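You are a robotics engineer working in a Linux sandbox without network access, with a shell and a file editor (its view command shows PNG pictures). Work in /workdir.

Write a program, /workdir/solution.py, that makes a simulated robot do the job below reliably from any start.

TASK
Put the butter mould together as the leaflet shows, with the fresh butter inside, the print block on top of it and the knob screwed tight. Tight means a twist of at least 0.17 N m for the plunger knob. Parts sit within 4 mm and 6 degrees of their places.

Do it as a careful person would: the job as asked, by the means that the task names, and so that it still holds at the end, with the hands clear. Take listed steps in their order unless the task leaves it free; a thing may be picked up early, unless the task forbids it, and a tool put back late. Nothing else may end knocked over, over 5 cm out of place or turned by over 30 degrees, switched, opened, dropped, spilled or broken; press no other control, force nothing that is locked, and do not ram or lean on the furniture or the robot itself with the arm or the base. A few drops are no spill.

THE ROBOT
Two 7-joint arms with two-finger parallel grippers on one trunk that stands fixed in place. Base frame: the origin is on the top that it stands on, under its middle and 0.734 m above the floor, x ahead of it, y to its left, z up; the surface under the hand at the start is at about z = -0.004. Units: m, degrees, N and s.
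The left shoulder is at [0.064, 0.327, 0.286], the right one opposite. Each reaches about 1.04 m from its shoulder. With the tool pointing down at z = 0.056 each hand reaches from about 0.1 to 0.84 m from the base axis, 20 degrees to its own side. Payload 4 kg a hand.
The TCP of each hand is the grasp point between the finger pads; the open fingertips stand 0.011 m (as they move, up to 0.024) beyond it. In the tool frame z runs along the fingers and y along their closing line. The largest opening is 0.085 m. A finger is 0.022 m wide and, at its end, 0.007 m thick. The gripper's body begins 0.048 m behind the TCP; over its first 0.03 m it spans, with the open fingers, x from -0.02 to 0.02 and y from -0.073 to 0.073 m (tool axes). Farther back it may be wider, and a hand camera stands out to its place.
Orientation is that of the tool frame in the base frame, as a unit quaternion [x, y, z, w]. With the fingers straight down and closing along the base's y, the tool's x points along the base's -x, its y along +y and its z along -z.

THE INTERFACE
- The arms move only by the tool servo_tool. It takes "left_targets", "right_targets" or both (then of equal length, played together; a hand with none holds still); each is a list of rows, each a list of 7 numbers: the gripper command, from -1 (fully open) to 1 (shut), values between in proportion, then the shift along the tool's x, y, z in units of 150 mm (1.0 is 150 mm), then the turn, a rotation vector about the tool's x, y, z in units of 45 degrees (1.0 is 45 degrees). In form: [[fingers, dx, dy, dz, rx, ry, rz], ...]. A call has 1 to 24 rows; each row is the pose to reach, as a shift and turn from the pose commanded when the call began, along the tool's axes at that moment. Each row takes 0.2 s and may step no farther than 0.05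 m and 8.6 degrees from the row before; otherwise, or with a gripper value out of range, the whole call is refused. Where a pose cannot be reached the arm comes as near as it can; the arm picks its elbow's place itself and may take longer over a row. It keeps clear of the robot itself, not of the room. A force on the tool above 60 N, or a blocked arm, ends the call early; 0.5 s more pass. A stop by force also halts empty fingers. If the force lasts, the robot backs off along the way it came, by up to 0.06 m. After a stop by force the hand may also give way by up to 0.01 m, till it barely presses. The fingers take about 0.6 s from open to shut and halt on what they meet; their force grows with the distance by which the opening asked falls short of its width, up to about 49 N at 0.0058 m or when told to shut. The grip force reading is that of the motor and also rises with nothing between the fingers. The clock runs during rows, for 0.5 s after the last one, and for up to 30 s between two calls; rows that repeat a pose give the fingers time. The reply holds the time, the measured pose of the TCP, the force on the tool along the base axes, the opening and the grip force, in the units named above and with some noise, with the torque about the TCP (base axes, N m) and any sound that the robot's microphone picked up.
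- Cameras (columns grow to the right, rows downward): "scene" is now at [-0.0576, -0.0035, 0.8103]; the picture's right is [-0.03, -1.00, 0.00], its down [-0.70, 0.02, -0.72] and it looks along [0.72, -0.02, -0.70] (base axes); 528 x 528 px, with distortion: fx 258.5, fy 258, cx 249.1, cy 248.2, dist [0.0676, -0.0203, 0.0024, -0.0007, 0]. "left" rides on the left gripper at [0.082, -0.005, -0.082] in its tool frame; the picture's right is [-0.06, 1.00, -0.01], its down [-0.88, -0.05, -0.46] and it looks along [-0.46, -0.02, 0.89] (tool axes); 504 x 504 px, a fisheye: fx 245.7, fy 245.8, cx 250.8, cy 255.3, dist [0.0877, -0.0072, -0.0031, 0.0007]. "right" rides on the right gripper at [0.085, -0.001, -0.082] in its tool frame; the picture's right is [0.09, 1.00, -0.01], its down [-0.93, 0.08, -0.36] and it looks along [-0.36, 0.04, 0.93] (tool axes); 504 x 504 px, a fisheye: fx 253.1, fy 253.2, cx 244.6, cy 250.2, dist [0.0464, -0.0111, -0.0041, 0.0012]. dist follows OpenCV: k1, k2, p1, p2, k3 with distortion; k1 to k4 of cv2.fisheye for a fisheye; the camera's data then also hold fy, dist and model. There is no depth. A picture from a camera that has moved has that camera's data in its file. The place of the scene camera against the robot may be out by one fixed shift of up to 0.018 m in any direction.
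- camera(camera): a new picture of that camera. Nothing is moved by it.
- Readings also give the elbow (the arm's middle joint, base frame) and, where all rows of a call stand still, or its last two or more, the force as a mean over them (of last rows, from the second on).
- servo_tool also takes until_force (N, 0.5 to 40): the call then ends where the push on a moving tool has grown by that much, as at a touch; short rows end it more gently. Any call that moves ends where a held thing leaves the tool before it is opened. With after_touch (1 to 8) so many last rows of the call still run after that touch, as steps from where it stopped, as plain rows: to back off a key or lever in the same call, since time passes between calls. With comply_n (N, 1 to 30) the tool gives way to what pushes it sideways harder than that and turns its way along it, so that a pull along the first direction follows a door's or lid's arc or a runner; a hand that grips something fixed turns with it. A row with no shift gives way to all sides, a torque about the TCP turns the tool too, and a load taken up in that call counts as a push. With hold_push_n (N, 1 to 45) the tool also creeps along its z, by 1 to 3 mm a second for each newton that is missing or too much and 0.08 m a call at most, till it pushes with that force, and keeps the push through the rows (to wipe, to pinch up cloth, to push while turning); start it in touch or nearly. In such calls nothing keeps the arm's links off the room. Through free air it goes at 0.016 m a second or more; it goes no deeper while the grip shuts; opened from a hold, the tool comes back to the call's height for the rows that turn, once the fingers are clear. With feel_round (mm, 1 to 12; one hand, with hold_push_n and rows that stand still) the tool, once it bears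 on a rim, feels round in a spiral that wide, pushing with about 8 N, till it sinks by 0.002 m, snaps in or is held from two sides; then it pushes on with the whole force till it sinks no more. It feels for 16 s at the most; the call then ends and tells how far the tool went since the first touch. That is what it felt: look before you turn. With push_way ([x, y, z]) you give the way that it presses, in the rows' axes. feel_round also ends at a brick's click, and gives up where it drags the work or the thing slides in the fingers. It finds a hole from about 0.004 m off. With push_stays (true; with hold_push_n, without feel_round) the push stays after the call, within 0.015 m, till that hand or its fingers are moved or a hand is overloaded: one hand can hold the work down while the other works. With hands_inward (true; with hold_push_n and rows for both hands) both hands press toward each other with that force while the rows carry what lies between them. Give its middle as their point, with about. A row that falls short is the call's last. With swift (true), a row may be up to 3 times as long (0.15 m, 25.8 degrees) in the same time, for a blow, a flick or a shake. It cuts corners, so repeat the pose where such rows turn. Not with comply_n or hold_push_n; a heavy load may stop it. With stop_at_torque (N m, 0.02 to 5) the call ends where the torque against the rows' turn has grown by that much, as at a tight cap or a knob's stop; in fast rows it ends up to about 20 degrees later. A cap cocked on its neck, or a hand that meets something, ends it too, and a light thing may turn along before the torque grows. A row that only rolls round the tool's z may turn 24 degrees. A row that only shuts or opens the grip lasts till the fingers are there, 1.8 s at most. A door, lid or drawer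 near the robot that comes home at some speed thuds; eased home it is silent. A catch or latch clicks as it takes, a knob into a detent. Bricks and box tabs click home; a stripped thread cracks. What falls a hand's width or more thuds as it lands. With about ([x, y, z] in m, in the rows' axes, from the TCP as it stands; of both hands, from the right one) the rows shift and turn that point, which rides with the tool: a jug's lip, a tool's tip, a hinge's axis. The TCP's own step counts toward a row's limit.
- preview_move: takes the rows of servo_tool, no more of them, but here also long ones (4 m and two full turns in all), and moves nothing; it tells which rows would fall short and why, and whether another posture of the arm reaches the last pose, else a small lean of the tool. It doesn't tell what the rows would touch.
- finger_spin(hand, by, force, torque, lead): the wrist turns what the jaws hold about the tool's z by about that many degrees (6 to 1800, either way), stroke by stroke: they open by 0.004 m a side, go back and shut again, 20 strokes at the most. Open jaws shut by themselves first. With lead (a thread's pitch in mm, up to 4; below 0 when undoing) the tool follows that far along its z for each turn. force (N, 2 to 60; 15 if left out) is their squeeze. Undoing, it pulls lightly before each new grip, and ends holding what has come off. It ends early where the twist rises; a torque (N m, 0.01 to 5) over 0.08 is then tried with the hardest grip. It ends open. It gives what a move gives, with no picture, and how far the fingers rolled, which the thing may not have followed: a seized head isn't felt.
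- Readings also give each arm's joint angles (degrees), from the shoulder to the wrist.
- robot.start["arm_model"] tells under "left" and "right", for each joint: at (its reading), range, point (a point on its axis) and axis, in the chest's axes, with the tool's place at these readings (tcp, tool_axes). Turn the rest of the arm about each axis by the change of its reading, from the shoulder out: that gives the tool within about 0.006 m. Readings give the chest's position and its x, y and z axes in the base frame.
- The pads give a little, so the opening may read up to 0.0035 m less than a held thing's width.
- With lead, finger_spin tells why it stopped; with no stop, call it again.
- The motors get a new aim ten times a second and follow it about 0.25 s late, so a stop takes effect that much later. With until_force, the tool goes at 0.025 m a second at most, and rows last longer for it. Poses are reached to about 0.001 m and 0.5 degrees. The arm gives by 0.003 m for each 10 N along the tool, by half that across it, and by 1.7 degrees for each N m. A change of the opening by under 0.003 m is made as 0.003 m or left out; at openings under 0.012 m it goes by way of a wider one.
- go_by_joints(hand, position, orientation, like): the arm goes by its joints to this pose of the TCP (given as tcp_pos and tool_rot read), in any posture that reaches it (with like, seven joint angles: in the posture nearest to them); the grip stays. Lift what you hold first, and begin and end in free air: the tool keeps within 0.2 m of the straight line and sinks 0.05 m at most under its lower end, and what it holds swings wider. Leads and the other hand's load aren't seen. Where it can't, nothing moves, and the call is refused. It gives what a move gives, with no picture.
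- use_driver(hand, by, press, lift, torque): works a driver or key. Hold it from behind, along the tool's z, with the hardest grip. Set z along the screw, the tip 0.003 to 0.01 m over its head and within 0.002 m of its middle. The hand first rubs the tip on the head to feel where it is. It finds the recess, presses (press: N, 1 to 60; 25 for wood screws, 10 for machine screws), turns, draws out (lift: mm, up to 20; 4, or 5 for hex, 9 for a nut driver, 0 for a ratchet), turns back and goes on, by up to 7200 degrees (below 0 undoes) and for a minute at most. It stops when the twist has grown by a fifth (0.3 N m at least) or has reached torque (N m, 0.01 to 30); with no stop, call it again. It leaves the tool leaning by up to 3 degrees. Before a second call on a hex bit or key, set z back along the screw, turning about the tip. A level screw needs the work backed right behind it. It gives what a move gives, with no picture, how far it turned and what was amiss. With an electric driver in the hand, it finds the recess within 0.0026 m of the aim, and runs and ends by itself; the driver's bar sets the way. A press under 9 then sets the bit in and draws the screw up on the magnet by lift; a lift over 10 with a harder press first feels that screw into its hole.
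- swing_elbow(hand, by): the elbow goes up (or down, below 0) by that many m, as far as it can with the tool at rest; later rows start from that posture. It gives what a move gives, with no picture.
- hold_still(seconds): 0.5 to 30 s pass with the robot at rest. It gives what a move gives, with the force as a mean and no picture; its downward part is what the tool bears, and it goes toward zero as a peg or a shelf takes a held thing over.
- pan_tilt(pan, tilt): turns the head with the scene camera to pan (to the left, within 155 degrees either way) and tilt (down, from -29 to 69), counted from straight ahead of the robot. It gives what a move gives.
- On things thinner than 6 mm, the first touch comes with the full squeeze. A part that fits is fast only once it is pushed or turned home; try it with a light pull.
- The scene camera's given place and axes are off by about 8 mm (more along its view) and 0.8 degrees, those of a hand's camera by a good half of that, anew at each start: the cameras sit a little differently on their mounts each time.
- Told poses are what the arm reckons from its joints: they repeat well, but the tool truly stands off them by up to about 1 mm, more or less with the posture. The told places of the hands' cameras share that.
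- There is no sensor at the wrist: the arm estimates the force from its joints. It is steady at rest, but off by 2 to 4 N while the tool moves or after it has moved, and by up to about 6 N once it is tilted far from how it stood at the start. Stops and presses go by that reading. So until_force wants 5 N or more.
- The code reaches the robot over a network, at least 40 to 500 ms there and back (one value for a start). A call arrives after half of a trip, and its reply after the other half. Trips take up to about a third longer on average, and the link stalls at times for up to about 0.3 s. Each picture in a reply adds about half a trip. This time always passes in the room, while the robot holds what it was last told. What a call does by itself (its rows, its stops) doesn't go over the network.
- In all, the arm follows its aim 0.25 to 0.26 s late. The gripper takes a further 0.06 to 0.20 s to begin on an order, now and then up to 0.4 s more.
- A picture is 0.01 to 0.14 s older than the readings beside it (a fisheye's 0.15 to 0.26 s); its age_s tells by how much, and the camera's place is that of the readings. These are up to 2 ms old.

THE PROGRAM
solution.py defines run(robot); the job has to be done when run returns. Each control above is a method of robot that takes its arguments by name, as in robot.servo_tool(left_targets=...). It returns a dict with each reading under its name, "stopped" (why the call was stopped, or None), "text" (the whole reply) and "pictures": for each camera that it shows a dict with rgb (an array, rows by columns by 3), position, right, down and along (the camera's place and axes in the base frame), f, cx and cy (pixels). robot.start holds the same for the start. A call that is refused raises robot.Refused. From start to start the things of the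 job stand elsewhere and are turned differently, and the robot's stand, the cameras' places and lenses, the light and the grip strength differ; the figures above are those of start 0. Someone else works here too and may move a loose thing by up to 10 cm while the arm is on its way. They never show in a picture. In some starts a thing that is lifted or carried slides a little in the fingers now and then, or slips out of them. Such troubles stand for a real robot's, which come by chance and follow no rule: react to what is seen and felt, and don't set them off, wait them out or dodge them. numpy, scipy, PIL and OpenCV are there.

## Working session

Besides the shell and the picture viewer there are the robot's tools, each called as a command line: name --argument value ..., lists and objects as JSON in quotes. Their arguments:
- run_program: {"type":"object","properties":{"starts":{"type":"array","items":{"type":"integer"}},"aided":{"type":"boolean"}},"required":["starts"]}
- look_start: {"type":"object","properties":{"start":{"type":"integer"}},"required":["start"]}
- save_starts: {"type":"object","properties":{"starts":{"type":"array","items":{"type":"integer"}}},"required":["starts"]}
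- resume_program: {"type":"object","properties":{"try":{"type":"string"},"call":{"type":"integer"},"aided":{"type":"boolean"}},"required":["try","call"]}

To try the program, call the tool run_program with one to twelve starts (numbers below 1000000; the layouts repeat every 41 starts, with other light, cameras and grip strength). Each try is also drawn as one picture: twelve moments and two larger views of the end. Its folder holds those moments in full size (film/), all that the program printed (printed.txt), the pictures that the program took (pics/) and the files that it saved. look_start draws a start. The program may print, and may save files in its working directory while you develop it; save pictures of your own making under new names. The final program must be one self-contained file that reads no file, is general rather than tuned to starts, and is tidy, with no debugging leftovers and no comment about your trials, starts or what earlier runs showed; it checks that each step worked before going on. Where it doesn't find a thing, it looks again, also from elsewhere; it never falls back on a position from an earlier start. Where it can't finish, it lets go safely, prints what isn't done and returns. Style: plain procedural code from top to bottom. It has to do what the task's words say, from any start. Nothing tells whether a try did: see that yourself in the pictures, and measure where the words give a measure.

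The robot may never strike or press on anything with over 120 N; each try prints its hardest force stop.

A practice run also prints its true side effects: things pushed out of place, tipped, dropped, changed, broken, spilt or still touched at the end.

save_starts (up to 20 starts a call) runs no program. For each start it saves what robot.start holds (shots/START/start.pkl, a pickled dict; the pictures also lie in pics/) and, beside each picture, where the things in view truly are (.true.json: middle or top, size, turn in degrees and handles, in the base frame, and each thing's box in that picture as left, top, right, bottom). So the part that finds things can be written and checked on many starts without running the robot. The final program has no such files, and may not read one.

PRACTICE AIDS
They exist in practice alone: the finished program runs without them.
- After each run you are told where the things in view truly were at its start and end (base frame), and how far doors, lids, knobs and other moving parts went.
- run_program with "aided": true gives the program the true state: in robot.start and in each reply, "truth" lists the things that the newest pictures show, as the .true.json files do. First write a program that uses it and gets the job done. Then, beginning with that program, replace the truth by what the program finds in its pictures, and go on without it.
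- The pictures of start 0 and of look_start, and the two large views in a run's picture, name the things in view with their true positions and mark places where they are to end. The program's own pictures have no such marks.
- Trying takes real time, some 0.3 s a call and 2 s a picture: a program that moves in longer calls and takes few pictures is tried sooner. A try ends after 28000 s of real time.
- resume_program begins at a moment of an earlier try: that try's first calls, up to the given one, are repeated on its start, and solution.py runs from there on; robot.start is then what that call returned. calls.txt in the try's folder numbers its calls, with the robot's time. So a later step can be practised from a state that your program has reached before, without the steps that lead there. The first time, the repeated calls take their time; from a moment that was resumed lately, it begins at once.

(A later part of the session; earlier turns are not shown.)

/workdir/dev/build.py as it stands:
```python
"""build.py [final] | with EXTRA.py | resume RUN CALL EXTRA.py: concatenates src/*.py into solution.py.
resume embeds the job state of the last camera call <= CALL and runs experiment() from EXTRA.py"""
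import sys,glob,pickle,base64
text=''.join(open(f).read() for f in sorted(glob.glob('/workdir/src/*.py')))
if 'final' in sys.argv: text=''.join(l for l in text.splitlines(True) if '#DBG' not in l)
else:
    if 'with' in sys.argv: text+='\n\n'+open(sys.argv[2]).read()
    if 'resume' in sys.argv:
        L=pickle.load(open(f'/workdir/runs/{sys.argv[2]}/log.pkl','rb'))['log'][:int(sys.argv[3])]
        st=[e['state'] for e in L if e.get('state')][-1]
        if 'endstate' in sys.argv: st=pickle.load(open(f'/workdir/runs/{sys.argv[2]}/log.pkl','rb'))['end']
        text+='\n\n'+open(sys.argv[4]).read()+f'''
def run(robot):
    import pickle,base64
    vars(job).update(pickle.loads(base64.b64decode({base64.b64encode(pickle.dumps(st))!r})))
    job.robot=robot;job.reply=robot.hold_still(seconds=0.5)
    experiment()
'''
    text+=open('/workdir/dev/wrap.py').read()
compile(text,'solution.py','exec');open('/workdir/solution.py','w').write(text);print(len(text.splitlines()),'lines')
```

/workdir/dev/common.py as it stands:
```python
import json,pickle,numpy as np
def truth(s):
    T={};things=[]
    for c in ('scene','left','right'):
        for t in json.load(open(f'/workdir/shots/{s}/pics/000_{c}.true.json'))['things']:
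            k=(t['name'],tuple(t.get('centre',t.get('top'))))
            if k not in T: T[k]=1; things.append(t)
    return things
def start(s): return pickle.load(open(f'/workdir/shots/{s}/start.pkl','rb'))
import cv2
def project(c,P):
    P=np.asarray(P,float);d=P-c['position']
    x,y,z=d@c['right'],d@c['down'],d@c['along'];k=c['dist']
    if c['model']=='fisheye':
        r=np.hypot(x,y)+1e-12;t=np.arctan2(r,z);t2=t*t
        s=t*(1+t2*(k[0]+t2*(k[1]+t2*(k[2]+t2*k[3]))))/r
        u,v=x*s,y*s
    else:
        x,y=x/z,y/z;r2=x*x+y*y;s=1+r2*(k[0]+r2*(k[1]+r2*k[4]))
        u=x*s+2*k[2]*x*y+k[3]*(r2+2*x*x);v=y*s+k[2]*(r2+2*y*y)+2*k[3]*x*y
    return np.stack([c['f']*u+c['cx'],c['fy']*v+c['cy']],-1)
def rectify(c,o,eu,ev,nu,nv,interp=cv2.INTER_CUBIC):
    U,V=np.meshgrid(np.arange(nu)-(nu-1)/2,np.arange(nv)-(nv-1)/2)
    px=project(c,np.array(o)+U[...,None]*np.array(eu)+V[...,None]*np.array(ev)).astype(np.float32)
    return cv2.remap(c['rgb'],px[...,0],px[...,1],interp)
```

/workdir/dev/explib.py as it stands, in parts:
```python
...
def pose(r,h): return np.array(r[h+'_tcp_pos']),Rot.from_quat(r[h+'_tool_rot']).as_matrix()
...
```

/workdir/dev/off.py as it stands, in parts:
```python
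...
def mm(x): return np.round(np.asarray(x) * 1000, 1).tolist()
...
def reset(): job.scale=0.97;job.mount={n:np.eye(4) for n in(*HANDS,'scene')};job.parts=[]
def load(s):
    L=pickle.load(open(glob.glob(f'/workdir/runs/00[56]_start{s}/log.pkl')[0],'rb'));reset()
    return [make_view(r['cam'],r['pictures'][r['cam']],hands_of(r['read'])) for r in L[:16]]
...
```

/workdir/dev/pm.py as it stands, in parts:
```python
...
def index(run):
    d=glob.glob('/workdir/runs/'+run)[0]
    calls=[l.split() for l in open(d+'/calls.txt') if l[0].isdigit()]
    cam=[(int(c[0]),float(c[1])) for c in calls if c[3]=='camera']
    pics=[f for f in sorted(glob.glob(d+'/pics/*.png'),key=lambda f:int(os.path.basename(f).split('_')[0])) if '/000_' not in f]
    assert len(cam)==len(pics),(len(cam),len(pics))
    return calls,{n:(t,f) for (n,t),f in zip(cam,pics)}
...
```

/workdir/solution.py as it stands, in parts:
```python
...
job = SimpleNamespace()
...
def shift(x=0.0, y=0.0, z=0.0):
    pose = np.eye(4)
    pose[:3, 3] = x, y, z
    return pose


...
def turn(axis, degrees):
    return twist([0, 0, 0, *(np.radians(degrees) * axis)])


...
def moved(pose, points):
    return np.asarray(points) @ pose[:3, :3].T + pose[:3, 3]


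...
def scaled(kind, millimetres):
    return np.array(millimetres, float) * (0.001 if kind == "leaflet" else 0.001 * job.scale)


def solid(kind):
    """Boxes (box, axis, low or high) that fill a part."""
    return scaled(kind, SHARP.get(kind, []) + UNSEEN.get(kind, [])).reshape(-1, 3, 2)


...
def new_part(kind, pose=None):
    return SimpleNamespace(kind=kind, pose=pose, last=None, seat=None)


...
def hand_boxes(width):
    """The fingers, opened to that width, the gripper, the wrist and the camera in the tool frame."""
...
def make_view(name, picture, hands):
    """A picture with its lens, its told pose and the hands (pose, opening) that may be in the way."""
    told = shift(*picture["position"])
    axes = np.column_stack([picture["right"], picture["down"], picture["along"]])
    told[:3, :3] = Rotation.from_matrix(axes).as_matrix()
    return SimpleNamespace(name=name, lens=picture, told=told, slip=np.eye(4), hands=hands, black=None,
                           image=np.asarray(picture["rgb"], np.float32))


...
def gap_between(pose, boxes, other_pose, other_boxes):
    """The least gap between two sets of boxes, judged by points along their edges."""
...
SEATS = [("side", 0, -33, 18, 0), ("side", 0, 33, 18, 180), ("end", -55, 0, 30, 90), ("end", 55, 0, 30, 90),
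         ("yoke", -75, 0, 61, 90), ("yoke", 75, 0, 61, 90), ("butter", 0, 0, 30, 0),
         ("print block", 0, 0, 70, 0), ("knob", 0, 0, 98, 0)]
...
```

```bash
cd /workdir && sed -n '/^def place/,/^def free_spots/p' src/f_job.py; sed -n '/^def find_rectangles/,$p' src/c_find.py
```

```text
def place(seat):
    hand, part = job.held.hand, job.held.part
    home = pose_at_seat(hand, part, inv(part.pose) @ tool(hand), job.held.width, seat)
    if home is None:
        raise RuntimeError(f"the {part.kind} can't be put in as it is held")
    travel(hand, above(hand, home, max(CARRY_HEIGHT, tool(hand)[2, 3])), home)
    watch(OTHER[hand], seat_pose(seat)[:3, 3], [home])
    hover = shift(z=scaled(part.kind, WAY_IN[part.kind] + 8))
    move(hand, hover @ aim(seat), 0.02)
    if part.kind != "butter":
        set_fingers(hand, 0)
    for attempt in range(len(NUDGES)):
        home = nudged(aim(seat), attempt)
        if lower_in(seat, home) and (part.kind != "knob" or catch_thread()):
            break
        move(hand, hover @ home, 0.008)
    else:
        raise RuntimeError(f"the {part.kind} doesn't go in")
    let_go(hand)
    part.pose = shift(z=scaled("knob", THREAD_LENGTH) * (part.kind == "knob")) @ nearest_turn(part, seat)
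    views = look(*HANDS)
    track_mould(views)
    if not (track(views, part, spread(1, 1), 0.5) and sits(part, seat)):
        seek(part)
        if not sits(part, seat):
            raise RuntimeError(f"the {part.kind} doesn't sit in its place")
    part.seat, job.doubted, job.setbacks = seat, [], 0
    rise(hand)


def free_spots(hand, part, grip_pose):
def find_rectangles(views, kind, sides, centre, half, cell, most):
    """The likeliest poses of a rectangle of that kind's colour on the plane of centre, best first."""
    plan = plan_view(views, kind, centre, half, cell)
    length, width = np.asarray(sides) / cell
    long_run, short_run = (int(side * 0.45) * 2 + 1 for side in (length, width))
    found = []
    for yaw in np.arange(0, 180, np.clip(130 / max(length, width), 1.5, 6)):
        c, s = np.cos(np.radians(yaw)), np.sin(np.radians(yaw))
        spin, old_middle = np.array([[c, s], [-s, c]]), (np.array(plan.shape[1::-1]) - 1) / 2
        new_middle = np.ceil(np.abs(spin) @ old_middle).astype(int) + 4
        turned = cv2.warpAffine(plan, np.c_[spin, new_middle - spin @ old_middle], tuple(2 * new_middle + 1))
        across = turned[..., 0] * float(c * c - s * s) + turned[..., 1] * float(2 * c * s)
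        across = cv2.GaussianBlur(across, (3, 3), 0.6)
        flanks, tips = cv2.blur(-across, (long_run, 1)), cv2.blur(across, (1, short_run))
        edges = np.array([np.roll(flanks, way * round(width / 2), 0) for way in (-1, 1)]
                         + [np.roll(tips, way * round(length / 2), 1) for way in (-1, 1)])
        score = cv2.blur(turned[..., 2], (long_run, short_run)) ** 2 * (edges.mean(0) + edges.min(0) + 0.1)
        for _ in range(most):
            _, top, _, spot = cv2.minMaxLoc(score)
            found.append((top, centre @ turn(Z, yaw) @ shift(*(spot - new_middle) * cell)))
            cv2.circle(score, spot, round(0.025 / cell), -1, -1)
    poses = []
    for top, pose in sorted(found, key=lambda entry: -entry[0]):
        if top > 0.015 and all(norm(pose[:3, 3] - kept[:3, 3]) > 0.015 for kept in poses):
            poses.append(pose)
    return poses[:most]


def flipped(part, flip):
    return part.pose @ about(size(part.kind)[2] / 2 * Z, flip)


def try_pose(views, kind, pose, belief):
    """Fits a guess; gives how well it matches then, and the fitted part."""
    views, guess = copies(views), new_part(kind, pose)
    fit(views, [guess], [belief], (6, 4, 3, 2))
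    return match(views, guess) or 0.0, guess


def overlaps(guess):
    """Whether a guess is sunk into the board or the table, or stands where another part is known to be."""
    rim = moved(inv(job.board.pose), corners(guess))
    on_board = (np.abs(rim[:, :2]) < size("board")[:2] / 2 - 0.008).all(1)
    if (rim[:, 2] < np.where(on_board, -0.006, -0.018)).any():
        return True
    low, high = solid(guess.kind)[0].T
    points = moved(guess.pose, low + (high - low) * list(product((0.25, 0.5, 0.75), repeat=3)))
    return any((gap_to_boxes(moved(inv(part.pose), points), solid(part.kind)) < 0).mean() > 0.2
               for part in others(None))


def face_grooves(views, side):
    """Turns a side's pose end for end if the views show its grooves on the other face."""
    def evidence(pose):
        guess, total = new_part("side", pose), 0.0
        for view in views:
            strokes = visible_edges(view, guess)
            local = moved(inv(pose), strokes.mean(1)) / scaled("side", 1)
            upright = np.abs((strokes[:, 1] - strokes[:, 0]) @ pose[:3, 2]) > 1e-4
            strokes = strokes[(np.abs(np.abs(local[:, 0]) - 55) < 5.1) & (upright | (np.abs(local[:, 1]) < 5))]
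            if len(strokes):
                total += np.clip(find_edges(view, guess, strokes, 1.5)[2] - 0.04, 0, 0.25).sum()
        return total

    poses, side.pose = [side.pose, flipped(side, FLIPS[1])], None
    side.pose = max(poses, key=evidence)


def face_stud(views, block):
    """Turns the print block's pose over if the views don't show its brass stud on top."""
    def evidence(pose):
        stud, brass = moved(pose, scaled(block.kind, np.outer((31, 34, 37), Z))), [0.25, 0.25]
        for view in views:
            eye = camera_pose(view)[:3, 3]
            seen = in_sight(view, stud, others(block)) & ~hidden(stud, eye, pose, cores(block.kind))
            brass.extend(likeness(view, "stud", sample(view.image, project(view, stud[seen]))))
        return np.mean(brass)

    block.pose = max(block.pose, flipped(block, FLIPS[2]), key=evidence)


def standing_guesses(views, kind, centre, half):
    """Guesses (match, part) for a part that stands upright on the plane of centre."""
    height, flips, guesses = size(kind)[2], FLIPS[:2 if kind == "side" else 1], []
    for top in find_rectangles(views, kind, size(kind)[:2], centre @ shift(z=height - 0.001), half, 0.002, 30):
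        near = sorted(views, key=lambda view: norm(view.told[:2, 3] - top[:2, 3]))[:8]
        for flip in flips:
            pose = top @ shift(z=0.001 - height) @ flip
            if len(guesses) < 7 * len(flips) and not overlaps(new_part(kind, pose)):
                guesses.append(try_pose(near, kind, pose, spread(4, 4)))
    return guesses


def unexplained(view):
    """A mask that is 0 on the edges of the known parts and on the leaflet's drawings."""
    mask = np.ones(view.image.shape[:2], np.float32)
    for part in others(None):
        ends = project(view, visible_edges(view, part)[:, :2])
        lines = np.rint(1.5 * ends - 0.5 * ends[:, ::-1]).astype(np.int32)
        cv2.polylines(mask, list(lines), False, 0, 5)
        if part is job.leaflet:
            page = level_grid(part.pose @ turn(X, 90) @ shift(y=0.16), (0.2, 0.13), 0.005).reshape(-1, 3)
            for pixel in project(view, page[in_sight(view, page)]).astype(int):
                cv2.circle(mask, pixel.tolist(), 6, 0, -1)
    return mask


def space_view(views, kind, points):
    """What the views show at each point of a grid (x, y, z, xyz), averaged.

    The first nine channels are a quadratic form: how clear an edge is along a direction. The last is the likeness.
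    """
    total, count = np.zeros((points.size // 3, 10), np.float32), 1.0
    for view in views:
        pixels, colour = project(view, points), likeness(view, kind, view.image).astype(np.float32)
        weight = cv2.dilate(colour, np.ones((5, 5))) * unexplained(view)
        edges = cv2.GaussianBlur(grain(view.image) * weight[..., None], (0, 0), 1.8)
        values = sample(np.dstack([edges, colour]), pixels).reshape(-1, 3)
        steps = np.stack(np.gradient((pixels @ (1, 1j)).astype(np.complex64)), -1).reshape(-1, 3)
        steps /= norm(steps, axis=1)[:, None] / 2
        form = (steps[:, None] * steps[:, :, None] * (1j * values[:, 1] - values[:, 0])[:, None, None]).real
        seen = in_sight(view, points.reshape(-1, 3), others(None))[:, None]
        total += np.c_[form.reshape(-1, 9), values[:, 2]] * seen
        count = count + seen
    return (total / count).astype(np.float32)


def find_blocks(views, kind, centre, half, most):
    """The likeliest poses of a part's core anywhere over the plane of centre, any way up; best first.

    Many random poses are scored on the edges and colours in space, and the better ones climb by random steps.
    """
    cell, random = 0.004, np.random.default_rng(len(views))
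    ranges = [np.arange(low, high, cell) for low, high in ((-half, half), (-half, half), (-0.016, 0.15))]
    points = moved(centre, np.stack(np.meshgrid(*ranges, indexing="ij"), -1))
    space, shape = space_view(views, kind, points), points.shape[:3]
    sides = np.ptp(cores(kind)[0], axis=1)
    inner = sides * list(product((-0.3, 0.3), repeat=3))
    rims = [sides * [np.roll((along, *corner), axis) for corner in product((-0.5, 0.5), repeat=2)
                     for along in np.linspace(-0.5, 0.5, 2 * int(side / 0.025) + 3)[1::2]]
            for axis, side in enumerate(sides)]

    def values(spots, turns, offsets, channels):
        cells = np.rint(spots[:, :, None] + turns @ offsets.T / cell).astype(int)
        return space[np.ravel_multi_index(tuple(cells.swapaxes(0, 1)), shape, "clip"), channels].mean(1)

    def score(spots, turns):
        forms = (values(spots, turns, rim, slice(9)).reshape(-1, 3, 3) for rim in rims)
        edges = [np.einsum("ni,nij,nj->n", way, form, way) for way, form in zip(turns.transpose(2, 0, 1), forms)]
        return np.sqrt(values(spots, turns, inner, 9)) * (np.minimum(sides, 0.05) @ np.sqrt(np.maximum(edges, 1e-4)))

    busy = uniform_filter(norm(space[:, :9], axis=1).reshape(shape) ** 2, round(np.median(sides) / cell) + 3)
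    chance = np.abs(busy).ravel() * space[:, 9].astype(float) ** 3 + 1e-12
    pool = []
    for rest in [np.eye(4), turn(X, 90), turn(Y, 90)] * 2 + [None] * 6:
        spots = np.column_stack(np.unravel_index(random.choice(len(space), 30000, p=chance / chance.sum()), shape))
        quaternions = random.normal(size=(len(spots), 4)) * (1 if rest is None else (0, 0, 1, 1))
        turns = Rotation.from_quat(quaternions).as_matrix()
        turns = turns if rest is None else turns @ rest[:3, :3]
        scores = score(spots, turns)
        best = np.argsort(-scores)[:250]
        pool.append((spots[best].astype(float), turns[best], scores[best]))
    spots, turns, scores = map(np.concatenate, zip(*pool))
    for stride in np.geomspace(3, 0.5, 120):
        steps = stride * random.normal(size=(len(spots), 6)) * (random.random((len(spots), 6)) < 0.4)
        new_spots = spots + np.einsum("nij,nj->ni", turns, steps[:, :3])
        angles = 2 * cell * steps[:, 3:] / np.sqrt(sides @ sides - sides ** 2)
        new_turns = turns @ Rotation.from_rotvec(angles).as_matrix()
        new_scores = score(new_spots, new_turns)
        better = new_scores > scores
        spots[better], turns[better], scores[better] = new_spots[better], new_turns[better], new_scores[better]
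    poses = []
    while len(poses) < most and scores.max() > 0:
        best, pose = scores.argmax(), np.eye(4)
        pose[:3, :3], pose[:3, 3] = turns[best], cell * spots[best] + [marks[0] for marks in ranges]
        poses.append(centre @ pose)
        scores[cell * norm(spots - spots[best], axis=1) < 0.004 + 0.004 * len(poses)] = 0
    return poses


def fallen_guesses(views, kind, centre, half):
    """Guesses (match, part) for a part that lies any way up, on anything."""
    from_core = shift(*-cores(kind)[0].mean(1))
    return [try_pose(views, kind, core @ way @ from_core, spread(6, 12))
            for core in find_blocks(views, kind, centre, half, 2 if kind == "knob" else 8) for way in LOOKALIKES[kind]]


def find_board(views):
    """Places the board roughly, its x toward the left hand and its y toward the robot."""
    poses = find_rectangles(views, "board", size("board")[:2], shift(0.45, 0, 0.007), (0.65, 0.7), 0.008, 1)
    job.board.pose = poses[0] if poses else None


def find_leaflet(views):
    """Places the leaflet, which leans back from the board's near edge."""
    def standing(along, away, yaw):
        return job.board.pose @ shift(along, size("board")[1] / 2 + away, -0.008) @ turn(Z, yaw) @ turn(X, -29)

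    job.leaflet.pose = standing(0, 0.05, 0)
    ranges = np.arange(-0.14, 0.141, 0.007), np.arange(0.015, 0.11, 0.005), np.arange(-16, 17, 2)
    job.leaflet.pose = best_pose(views, job.leaflet, [standing(*stance) for stance in product(*ranges)])
    fit(copies(views), [job.leaflet], [spread((5, 5, 1), 1)])
```

```bash
cd /workdir && python3 dev/pm.py 058_start714779 sheet 163 164 224 234 244 254 274 328 341 397 412 422
```

```text
(no output)
```

View /workdir/view/m.png

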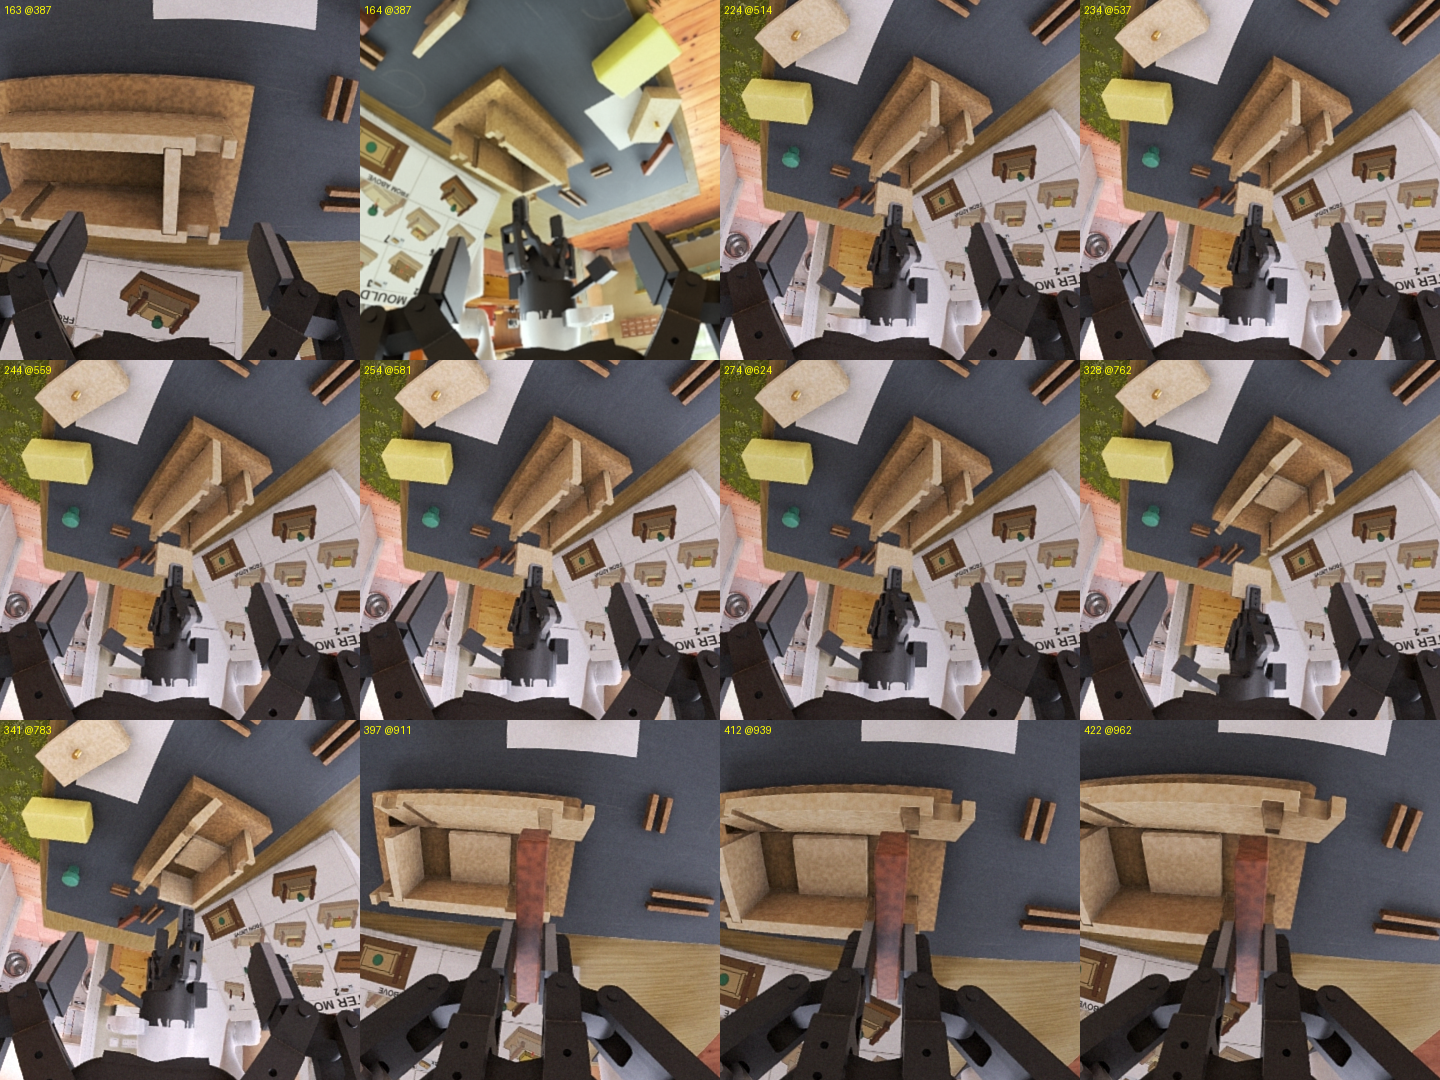

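```bash
cd /workdir && python3 dev/pm.py 058_start714779 sheet 197 210 220 225 275 294
```

```text
(no output)
```

View /workdir/view/m.png

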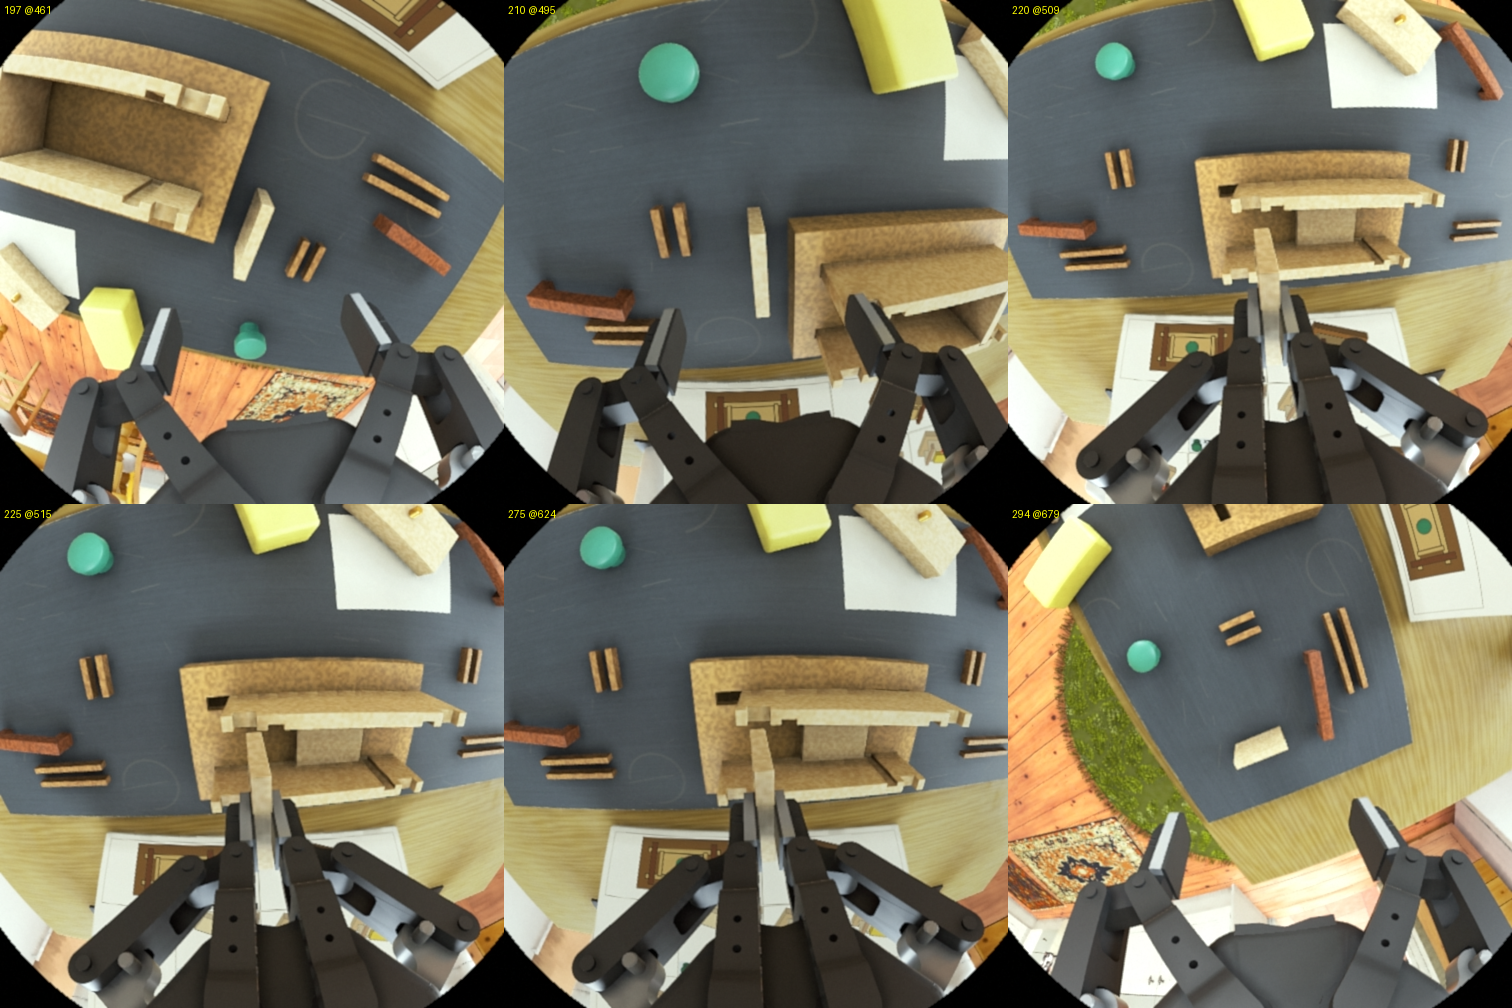

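```bash
cd /workdir && sed -n '/^def finger_reach/,/^# ---/p' solution.py | head -90; cd dev; cat > t62.py <<'EOF'
from off import *
import json,pm
calls,P=pm.index('058_start714779')
reset();job.scale=0.995
base=new_part('base',shift(.497,.009,.006)@turn(Z,94))
sides=[new_part('side',base.pose@shift(*scaled('side',s[1:4]))@turn(Z,s[4])) for s in SEATS[:2]]
def cam(f):
    j=json.load(open(f[:-3]+'json'));M=shift(*j['position']);M[:3,:3]=Rotation.from_matrix(np.column_stack([j['right'],j['down'],j['along']])).as_matrix();return M
for n in (207,210):
    C=cam(P[n][1]);print(n,C[:3,3],C[:3,2])
    T=shift(*(C[:3,3]+(-.082,-.005,-.082)))@turn(Z,184)@turn(Y,180)
    print(' tcp on base',mm(moved(inv(base.pose),T[:3,3])))
    for dz,w in((0,.085),(-.005,.075),(-.01,.07),(-.01,.05),(-.01,.033),(-.04,.033),(-.04,.017)):
        print('  ',dz,w,[mm(gap_between(shift(z=dz)@T,hand_boxes(w),s.pose,solid('side'))) for s in sides])
EOF
python3 t62.py | tail -9; python3 pm.py 058_start84770 sheet 295 308 314 320 323 326
```

```text
def finger_reach(width):
    """How far the fingertips stand beyond the TCP; they swing forward as they close."""
    return np.sqrt(0.05715 ** 2 - (width / 2 - 0.0049) ** 2) - 0.0325


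def hand_boxes(width):
    """The fingers, opened to that width, the gripper, the wrist and the camera in the tool frame."""
    tip, half = finger_reach(width), width / 2
    fingers = mirrored(1, [-0.011, 0.011, half, half + 0.0075, tip - 0.02, tip],
                       [-0.011, 0.011, half, half + 0.014, tip - 0.038, tip - 0.02],
                       [-0.019, 0.019, half, half + 0.032, tip - 0.062, tip - 0.038])
    wide = 0.06 + 0.3 * half
    return np.reshape(fingers + [[-0.02, 0.02, -wide, wide, -0.1, tip - 0.06],
                                 [-0.045, 0.045, -0.045, 0.045, -0.33, -0.075],
                                 [0.04, 0.11, -0.025, 0.025, -0.14, -0.092]], (-1, 3, 2))


def hidden(points, eye, pose, boxes):
    """Which points the boxes, placed at pose, hide from eye."""
    back = inv(pose)
    starts = moved(back, points)
    rays = moved(back, eye) - starts + 1e-12
    enter, leave = np.zeros((len(boxes), len(points))), np.ones((len(boxes), len(points)))
    for axis in range(3):
        low = (boxes[:, axis, :1] + 5e-5 - starts[:, axis]) / rays[:, axis]
        high = (boxes[:, axis, 1:] - 5e-5 - starts[:, axis]) / rays[:, axis]
        enter, leave = np.maximum(enter, np.minimum(low, high)), np.minimum(leave, np.maximum(low, high))
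    return ((enter < leave) & (leave < 1)).any(0)


# ---------------------------------------------------------------- pictures
210 [0.62 0.16 0.18] [-0.44 -0.05 -0.9 ]
 tcp on base [140.9, -47.5, 95.9]
   0 0.085 [2.3, 63.9]
   -0.005 0.075 [6.4, 63.9]
   -0.01 0.07 [6.7, 60.9]
   -0.01 0.05 [12.4, 59.2]
   -0.01 0.033 [17.1, 58.5]
   -0.04 0.033 [2.9, 55.6]
   -0.04 0.017 [7.8, 55.5]
```

View /workdir/view/m.png

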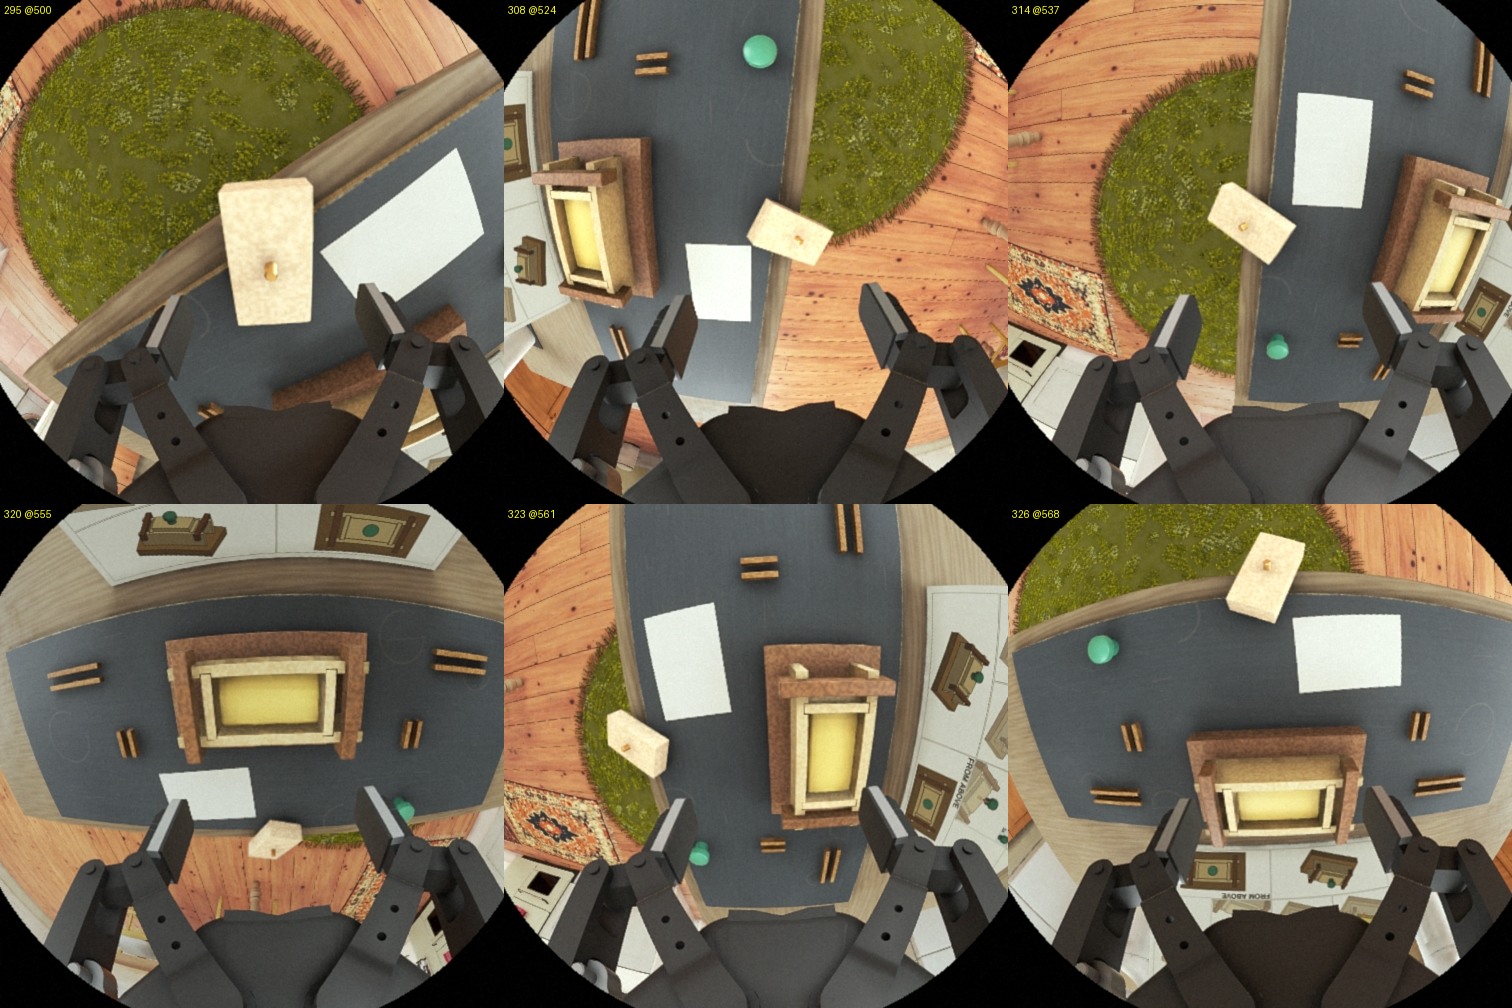

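```bash
cd /workdir && cat > solution.py <<'EOF'
def run(robot):
    s = robot.start
    print({k: s[k] for k in ("clock", "left_tcp_pos", "left_tool_rot", "left_wrist_force", "left_gripper_width", "left_finger_force", "stopped") if k in s})
    print([l for l in s.get("text", "").split("\n") if not l.startswith(("clock", "left", "right", "chest", "head"))])
EOF
```

```text
(no output)
```

resume_program --try "058_start714779" --call 212

```text
start 714779: the program ran to its end; ended at 500 s after 0 calls; force stops 0; side effects: none; picture: runs/059_start714779/film.png
truly, at the start (base frame, m): mould base middle [0.497, 0.009, 0.021], turned 94.0 degrees; long mould side middle [0.475, -0.262, 0.039], turned -86.0 degrees; short mould end middle [0.574, -0.186, 0.033], turned -86.0 degrees; yoke middle [0.689, -0.184, 0.021], turned -37.0 degrees; long mould side middle [0.414, 0.29, 0.039], turned 95.0 degrees; short mould end middle [0.548, 0.211, 0.033], turned -86.0 degrees; yoke middle [0.487, 0.313, 0.021], turned 175.0 degrees; block of fresh butter middle [0.704, 0.056, 0.026], turned 21.0 degrees; print block middle [0.702, -0.07, 0.026], turned 58.0 degrees; plunger knob middle [0.656, 0.199, 0.024], turned -178.0 degrees; black work board middle [0.556, 0.013, 0.006], turned 94.0 degrees; butter mould leaflet middle [0.239, 0.052, 0.127], turned 90.0 degrees
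truly, at the end (base frame, m): mould base middle [0.497, 0.009, 0.021], turned 94.0 degrees; long mould side middle [0.531, -0.006, 0.063], turned 94.0 degrees; short mould end middle [0.497, -0.007, 0.04], turned -5.0 degrees; yoke middle [0.689, -0.184, 0.021], turned -37.0 degrees; long mould side middle [0.464, 0.006, 0.057], turned -86.0 degrees; short mould end middle [0.533, 0.147, 0.033], turned -86.0 degrees; yoke middle [0.487, 0.313, 0.021], turned 175.0 degrees; block of fresh butter middle [0.704, 0.056, 0.026], turned 21.0 degrees; print block middle [0.702, -0.07, 0.026], turned 58.0 degrees; plunger knob middle [0.656, 0.199, 0.024], turned -178.0 degrees; black work board middle [0.556, 0.013, 0.006], turned 94.0 degrees; butter mould leaflet middle [0.239, 0.052, 0.127], turned 90.0 degrees
{'clock': 499.6, 'left_tcp_pos': [0.5329, 0.1464, 0.0629], 'left_tool_rot': [0.999, 0.033, 0.0, 0.0], 'left_wrist_force': [-1.2, 0.0, 0.3], 'left_gripper_width': 0.0173, 'left_finger_force': 0.0, 'stopped': None}
[]
```

resume_program --try "058_start714779" --call 216

```text
start 714779: the program ran to its end; ended at 506 s after 0 calls; force stops 0; side effects: butter end2 is still touched; picture: runs/060_start714779/film.png
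truly, at the start (base frame, m): mould base middle [0.497, 0.009, 0.021], turned 94.0 degrees; long mould side middle [0.475, -0.262, 0.039], turned -86.0 degrees; short mould end middle [0.574, -0.186, 0.033], turned -86.0 degrees; yoke middle [0.689, -0.184, 0.021], turned -37.0 degrees; long mould side middle [0.414, 0.29, 0.039], turned 95.0 degrees; short mould end middle [0.548, 0.211, 0.033], turned -86.0 degrees; yoke middle [0.487, 0.313, 0.021], turned 175.0 degrees; block of fresh butter middle [0.704, 0.056, 0.026], turned 21.0 degrees; print block middle [0.702, -0.07, 0.026], turned 58.0 degrees; plunger knob middle [0.656, 0.199, 0.024], turned -178.0 degrees; black work board middle [0.556, 0.013, 0.006], turned 94.0 degrees; butter mould leaflet middle [0.239, 0.052, 0.127], turned 90.0 degrees
truly, at the end (base frame, m): mould base middle [0.497, 0.009, 0.021], turned 94.0 degrees; long mould side middle [0.531, -0.006, 0.063], turned 94.0 degrees; short mould end middle [0.497, -0.007, 0.04], turned -5.0 degrees; yoke middle [0.689, -0.184, 0.021], turned -37.0 degrees; long mould side middle [0.464, 0.006, 0.057], turned -86.0 degrees; short mould end middle [0.532, 0.147, 0.159], turned -86.0 degrees; yoke middle [0.487, 0.313, 0.021], turned 175.0 degrees; block of fresh butter middle [0.704, 0.056, 0.026], turned 21.0 degrees; print block middle [0.702, -0.07, 0.026], turned 58.0 degrees; plunger knob middle [0.656, 0.199, 0.024], turned -178.0 degrees; black work board middle [0.556, 0.013, 0.006], turned 94.0 degrees; butter mould leaflet middle [0.239, 0.052, 0.127], turned 90.0 degrees
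{'clock': 505.8, 'left_tcp_pos': [0.532, 0.147, 0.19], 'left_tool_rot': [0.999, 0.033, 0.001, 0.0], 'left_wrist_force': [0.7, 0.7, -1.8], 'left_gripper_width': 0.0088, 'left_finger_force': 41.1, 'stopped': None}
[]
```

resume_program --try "058_start714779" --call 211

```text
start 714779: the program ran to its end; ended at 497 s after 0 calls; force stops 0; side effects: none; picture: runs/061_start714779/film.png
truly, at the start (base frame, m): mould base middle [0.497, 0.009, 0.021], turned 94.0 degrees; long mould side middle [0.475, -0.262, 0.039], turned -86.0 degrees; short mould end middle [0.574, -0.186, 0.033], turned -86.0 degrees; yoke middle [0.689, -0.184, 0.021], turned -37.0 degrees; long mould side middle [0.414, 0.29, 0.039], turned 95.0 degrees; short mould end middle [0.548, 0.211, 0.033], turned -86.0 degrees; yoke middle [0.487, 0.313, 0.021], turned 175.0 degrees; block of fresh butter middle [0.704, 0.056, 0.026], turned 21.0 degrees; print block middle [0.702, -0.07, 0.026], turned 58.0 degrees; plunger knob middle [0.656, 0.199, 0.024], turned -178.0 degrees; black work board middle [0.556, 0.013, 0.006], turned 94.0 degrees; butter mould leaflet middle [0.239, 0.052, 0.127], turned 90.0 degrees
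truly, at the end (base frame, m): mould base middle [0.497, 0.009, 0.021], turned 94.0 degrees; long mould side middle [0.531, -0.006, 0.063], turned 94.0 degrees; short mould end middle [0.497, -0.007, 0.04], turned -5.0 degrees; yoke middle [0.689, -0.184, 0.021], turned -37.0 degrees; long mould side middle [0.464, 0.006, 0.057], turned -86.0 degrees; short mould end middle [0.533, 0.147, 0.033], turned -86.0 degrees; yoke middle [0.487, 0.313, 0.021], turned 175.0 degrees; block of fresh butter middle [0.704, 0.056, 0.026], turned 21.0 degrees; print block middle [0.702, -0.07, 0.026], turned 58.0 degrees; plunger knob middle [0.656, 0.199, 0.024], turned -178.0 degrees; black work board middle [0.556, 0.013, 0.006], turned 94.0 degrees; butter mould leaflet middle [0.239, 0.052, 0.127], turned 90.0 degrees
{'clock': 497.1, 'left_tcp_pos': [0.5327, 0.1467, 0.0933], 'left_tool_rot': [0.999, 0.033, 0.0, 0.0], 'left_wrist_force': [-0.1, 1.0, 0.1], 'left_gripper_width': 0.0173, 'left_finger_force': 0.0, 'stopped': None}
[]
```

```bash
cd /workdir && sed -n '/^def gap_to_boxes/,/^def clear_of_leaflet/p' dev/final_v3.py | head -70; sed -n '/^def follow/,/^def above/p' dev/final_v3.py | head -90
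```

```text
def gap_to_boxes(points, boxes):
    """Each point's distance from the nearest box; below 0 inside one."""
    beyond = np.maximum(boxes[:, :, 0] - points[:, None], points[:, None] - boxes[:, :, 1])
    return (norm(np.maximum(beyond, 0), axis=2) + np.minimum(beyond.max(2), 0)).min(1)


@lru_cache(None)
def sharp_edges(kind):
    """Short strokes along a part's outer edges, in millimetres.

    A stroke is four points: its two ends, and a point just beside it on each face that meets there.
    """
    boxes = np.reshape(SHARP[kind], (-1, 3, 2)).astype(float)
    spacing = 24 if kind in ("board", "leaflet") else 6
    strokes = []
    for box, axis in product(boxes, range(3)):
        across = [a for a in range(3) if a != axis]
        count = max(1, round(np.ptp(box[axis]) / spacing))
        marks = np.linspace(*box[axis], 4 * count + 1)[1::2].reshape(-1, 2)
        for corner, ends in product(product(*box[across]), marks):
            stroke = np.zeros((4, 3))
            stroke[:, across], stroke[:, axis] = corner, (*ends, ends.mean(), ends.mean())
            stroke[[2, 3], across] += 0.02 * np.sign(box[across].mean(1) - corner)
            around = np.repeat(stroke[:2], 4, axis=0)
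            around[:, across] += list(product((-0.1, 0.1), repeat=2)) * 2
            if (gap_to_boxes(around, boxes) < 0).sum() == 2:
                strokes.append(stroke)
    return np.array(strokes)


def outline(cloud, eye):
    """Strokes along the outline of a convex cloud of points, as seen from eye."""
    rays = cloud - eye
    ahead = rays.mean(0) / norm(rays.mean(0))
    flat = rays @ np.linalg.svd(ahead[None])[2][1:].T / (rays @ ahead)[:, None]
    rim = cloud[cv2.convexHull((1000 * flat).astype(np.float32), returnPoints=False)[:, 0]]
    rim = np.vstack([rim, rim[:1]])
    way = np.r_[0, np.cumsum(norm(np.diff(rim, axis=0), axis=1))]
    marks = np.arange(0.001, way[-1] - 0.001, 0.004)[:, None] + (-0.001, 0.001)
    ends = np.stack([np.interp(marks, way, rim[:, axis]) for axis in range(3)], -1)
    beside = 0.999 * ends.mean(1, keepdims=True) + 0.001 * cloud.mean(0)
    return np.hstack([ends, beside, beside])


def finger_reach(width):
    """How far the fingertips stand beyond the TCP; they swing forward as they close."""
    return np.sqrt(0.05715 ** 2 - (width / 2 - 0.0049) ** 2) - 0.0325


def hand_boxes(width):
    """The fingers, opened to that width, the gripper, the wrist and the camera in the tool frame."""
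    tip, half = finger_reach(width), width / 2
    fingers = mirrored(1, [-0.011, 0.011, half, half + 0.0075, tip - 0.02, tip],
                       [-0.011, 0.011, half, half + 0.014, tip - 0.038, tip - 0.02],
                       [-0.019, 0.019, half, half + 0.032, tip - 0.062, tip - 0.038])
    wide = 0.06 + 0.3 * half
    return np.reshape(fingers + [[-0.02, 0.02, -wide, wide, -0.1, tip - 0.06],
                                 [-0.045, 0.045, -0.045, 0.045, -0.33, -0.075],
                                 [0.04, 0.11, -0.025, 0.025, -0.14, -0.092]], (-1, 3, 2))


def hidden(points, eye, pose, boxes):
    """Which points the boxes, placed at pose, hide from eye."""
    back = inv(pose)
    starts = moved(back, points)
    rays = moved(back, eye) - starts + 1e-12
    enter, leave = np.zeros((len(boxes), len(points))), np.ones((len(boxes), len(points)))
    for axis in range(3):
        low = (boxes[:, axis, :1] + 5e-5 - starts[:, axis]) / rays[:, axis]
        high = (boxes[:, axis, 1:] - 5e-5 - starts[:, axis]) / rays[:, axis]
def follow(hand, poses, **options):
    """Moves a hand through poses, one a row. True unless something stopped it."""
    rows = [servo_row(job.asked[hand], inv(job.aimed[hand]) @ pose) for pose in poses]
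    return call("servo_tool", {hand: poses[-1]}, **{f"{hand}_targets": rows}, **options)


def move(hand, goal, step=0.03, **options):
    """Moves a hand straight to a pose, at a speed of one step a row."""
    start = job.aimed[hand]
    way = np.r_[(inv(start) @ goal)[:3, 3], rotation_vector(inv(start) @ goal)]
    count = int(np.clip(np.ceil(max(norm(way[:3]) / step, np.degrees(norm(way[3:])) / 5)), 1, 24))
    free = follow(hand, [start @ twist(way * row / count) for row in range(1, count + 1)], **options)
    return move(hand, goal, step, **options) if only_slid() else free


def set_fingers(hand, width, rows=1):
    """Brings the jaws to an opening, evenly over so many rows."""
    widths, job.asked[hand] = np.linspace(job.asked[hand], width, rows + 1)[1:], width
    call("servo_tool", **{f"{hand}_targets": [servo_row(width, np.eye(4)) for width in widths]})


def rise(hand, z=CARRY_HEIGHT):
    if tool(hand)[2, 3] < z - 0.002:
        move(hand, above(hand, job.aimed[hand], z), 0.02)


def swing(hand, pose, angles):
    """Goes to a pose by the joints, in the posture nearest to these angles."""
    while not call("go_by_joints", {hand: pose}, hand=hand, position=pose[:3, 3].tolist(), like=angles.tolist(),
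                   orientation=Rotation.from_matrix(pose[:3, :3]).as_quat().tolist()):
        if not only_slid():
            raise RuntimeError(f"the {hand} arm {job.reply['stopped']}")


def upright_stops(hand, goal, angles, height):
    """Poses over the hand and over its goal, with the fingers straight down and the wrist wound as it is there."""
    stops = []
    for pose, joints in (tool(hand), job.reply[f"{hand}_joint angles"]), (goal, angles):
        spot = shift(*pose[:2, 3], max(pose[2, 3], height))
        choice = [within_reach(hand, spot @ turn(Z, yaw) @ turn(Y, 180)) for yaw in range(0, 360, 30)]
        stops.append(choice[np.argmin([abs(posture(hand, stop)[6] - joints[6]) for stop in choice])])
    return stops


def routes(hand, goal, angles):
    """Yields the stops on ever wider ways to a pose: low unless the leaflet is near, high up, round by the side."""
    line, leaflet = np.linspace(tool(hand)[:3, 3], goal[:3, 3], 20), job.leaflet.pose
    if leaflet is not None and gap_to_boxes(moved(inv(leaflet), line), solid("leaflet")).min() > 0.1:
        yield []
        yield upright_stops(hand, goal, angles, 0.25)
    yield [within_reach(hand, at_height(stop, HIGH)) for stop in (tool(hand), goal) if stop[2, 3] < HIGH - 0.03]
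    here, there = upright_stops(hand, goal, angles, HIGH)
    yield [here, PARKED[hand], there]


def travel(hand, goal, *later):
    """Goes to a pose in free air, in a posture that suits the later poses too."""
    angles = posture(hand, goal, *later)
    trouble = RuntimeError(f"the {hand} hand can't reach {np.round(goal[:3, 3], 2)}")
    for stops in [] if angles is None else routes(hand, goal, angles):
        try:
            for stop in stops:
                swing(hand, stop, posture(hand, stop))
            swing(hand, goal, angles)
            return
        except job.robot.Refused as refusal:
            trouble = refusal
    raise trouble


def park(hand):
    if norm(tool(hand)[:3, 3] - PARKED[hand][:3, 3]) > 0.01:
        rise(hand)
        travel(hand, PARKED[hand])


def look(*cameras):
    """New views from these cameras, taken with the robot at rest."""
    call("hold_still", seconds=0.5)
    hands = [(tool(hand), opening(hand)) for hand in HANDS]
    return [make_view(camera, job.robot.camera(camera=camera)["pictures"][camera], hands) for camera in cameras]


def viewpoint(centre, x, y, z, yaw, tilt=0):
    """The tool's pose with its camera at x, y, z from centre, facing toward yaw and tipped up by tilt."""
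    return centre @ shift(x, y, z) @ turn(Z, yaw) @ turn(Y, 180 - tilt) @ shift(-0.08, 0, 0.08)


def skeleton(hand, pose):
    """Points along the middle of the arm and the hand."""
```

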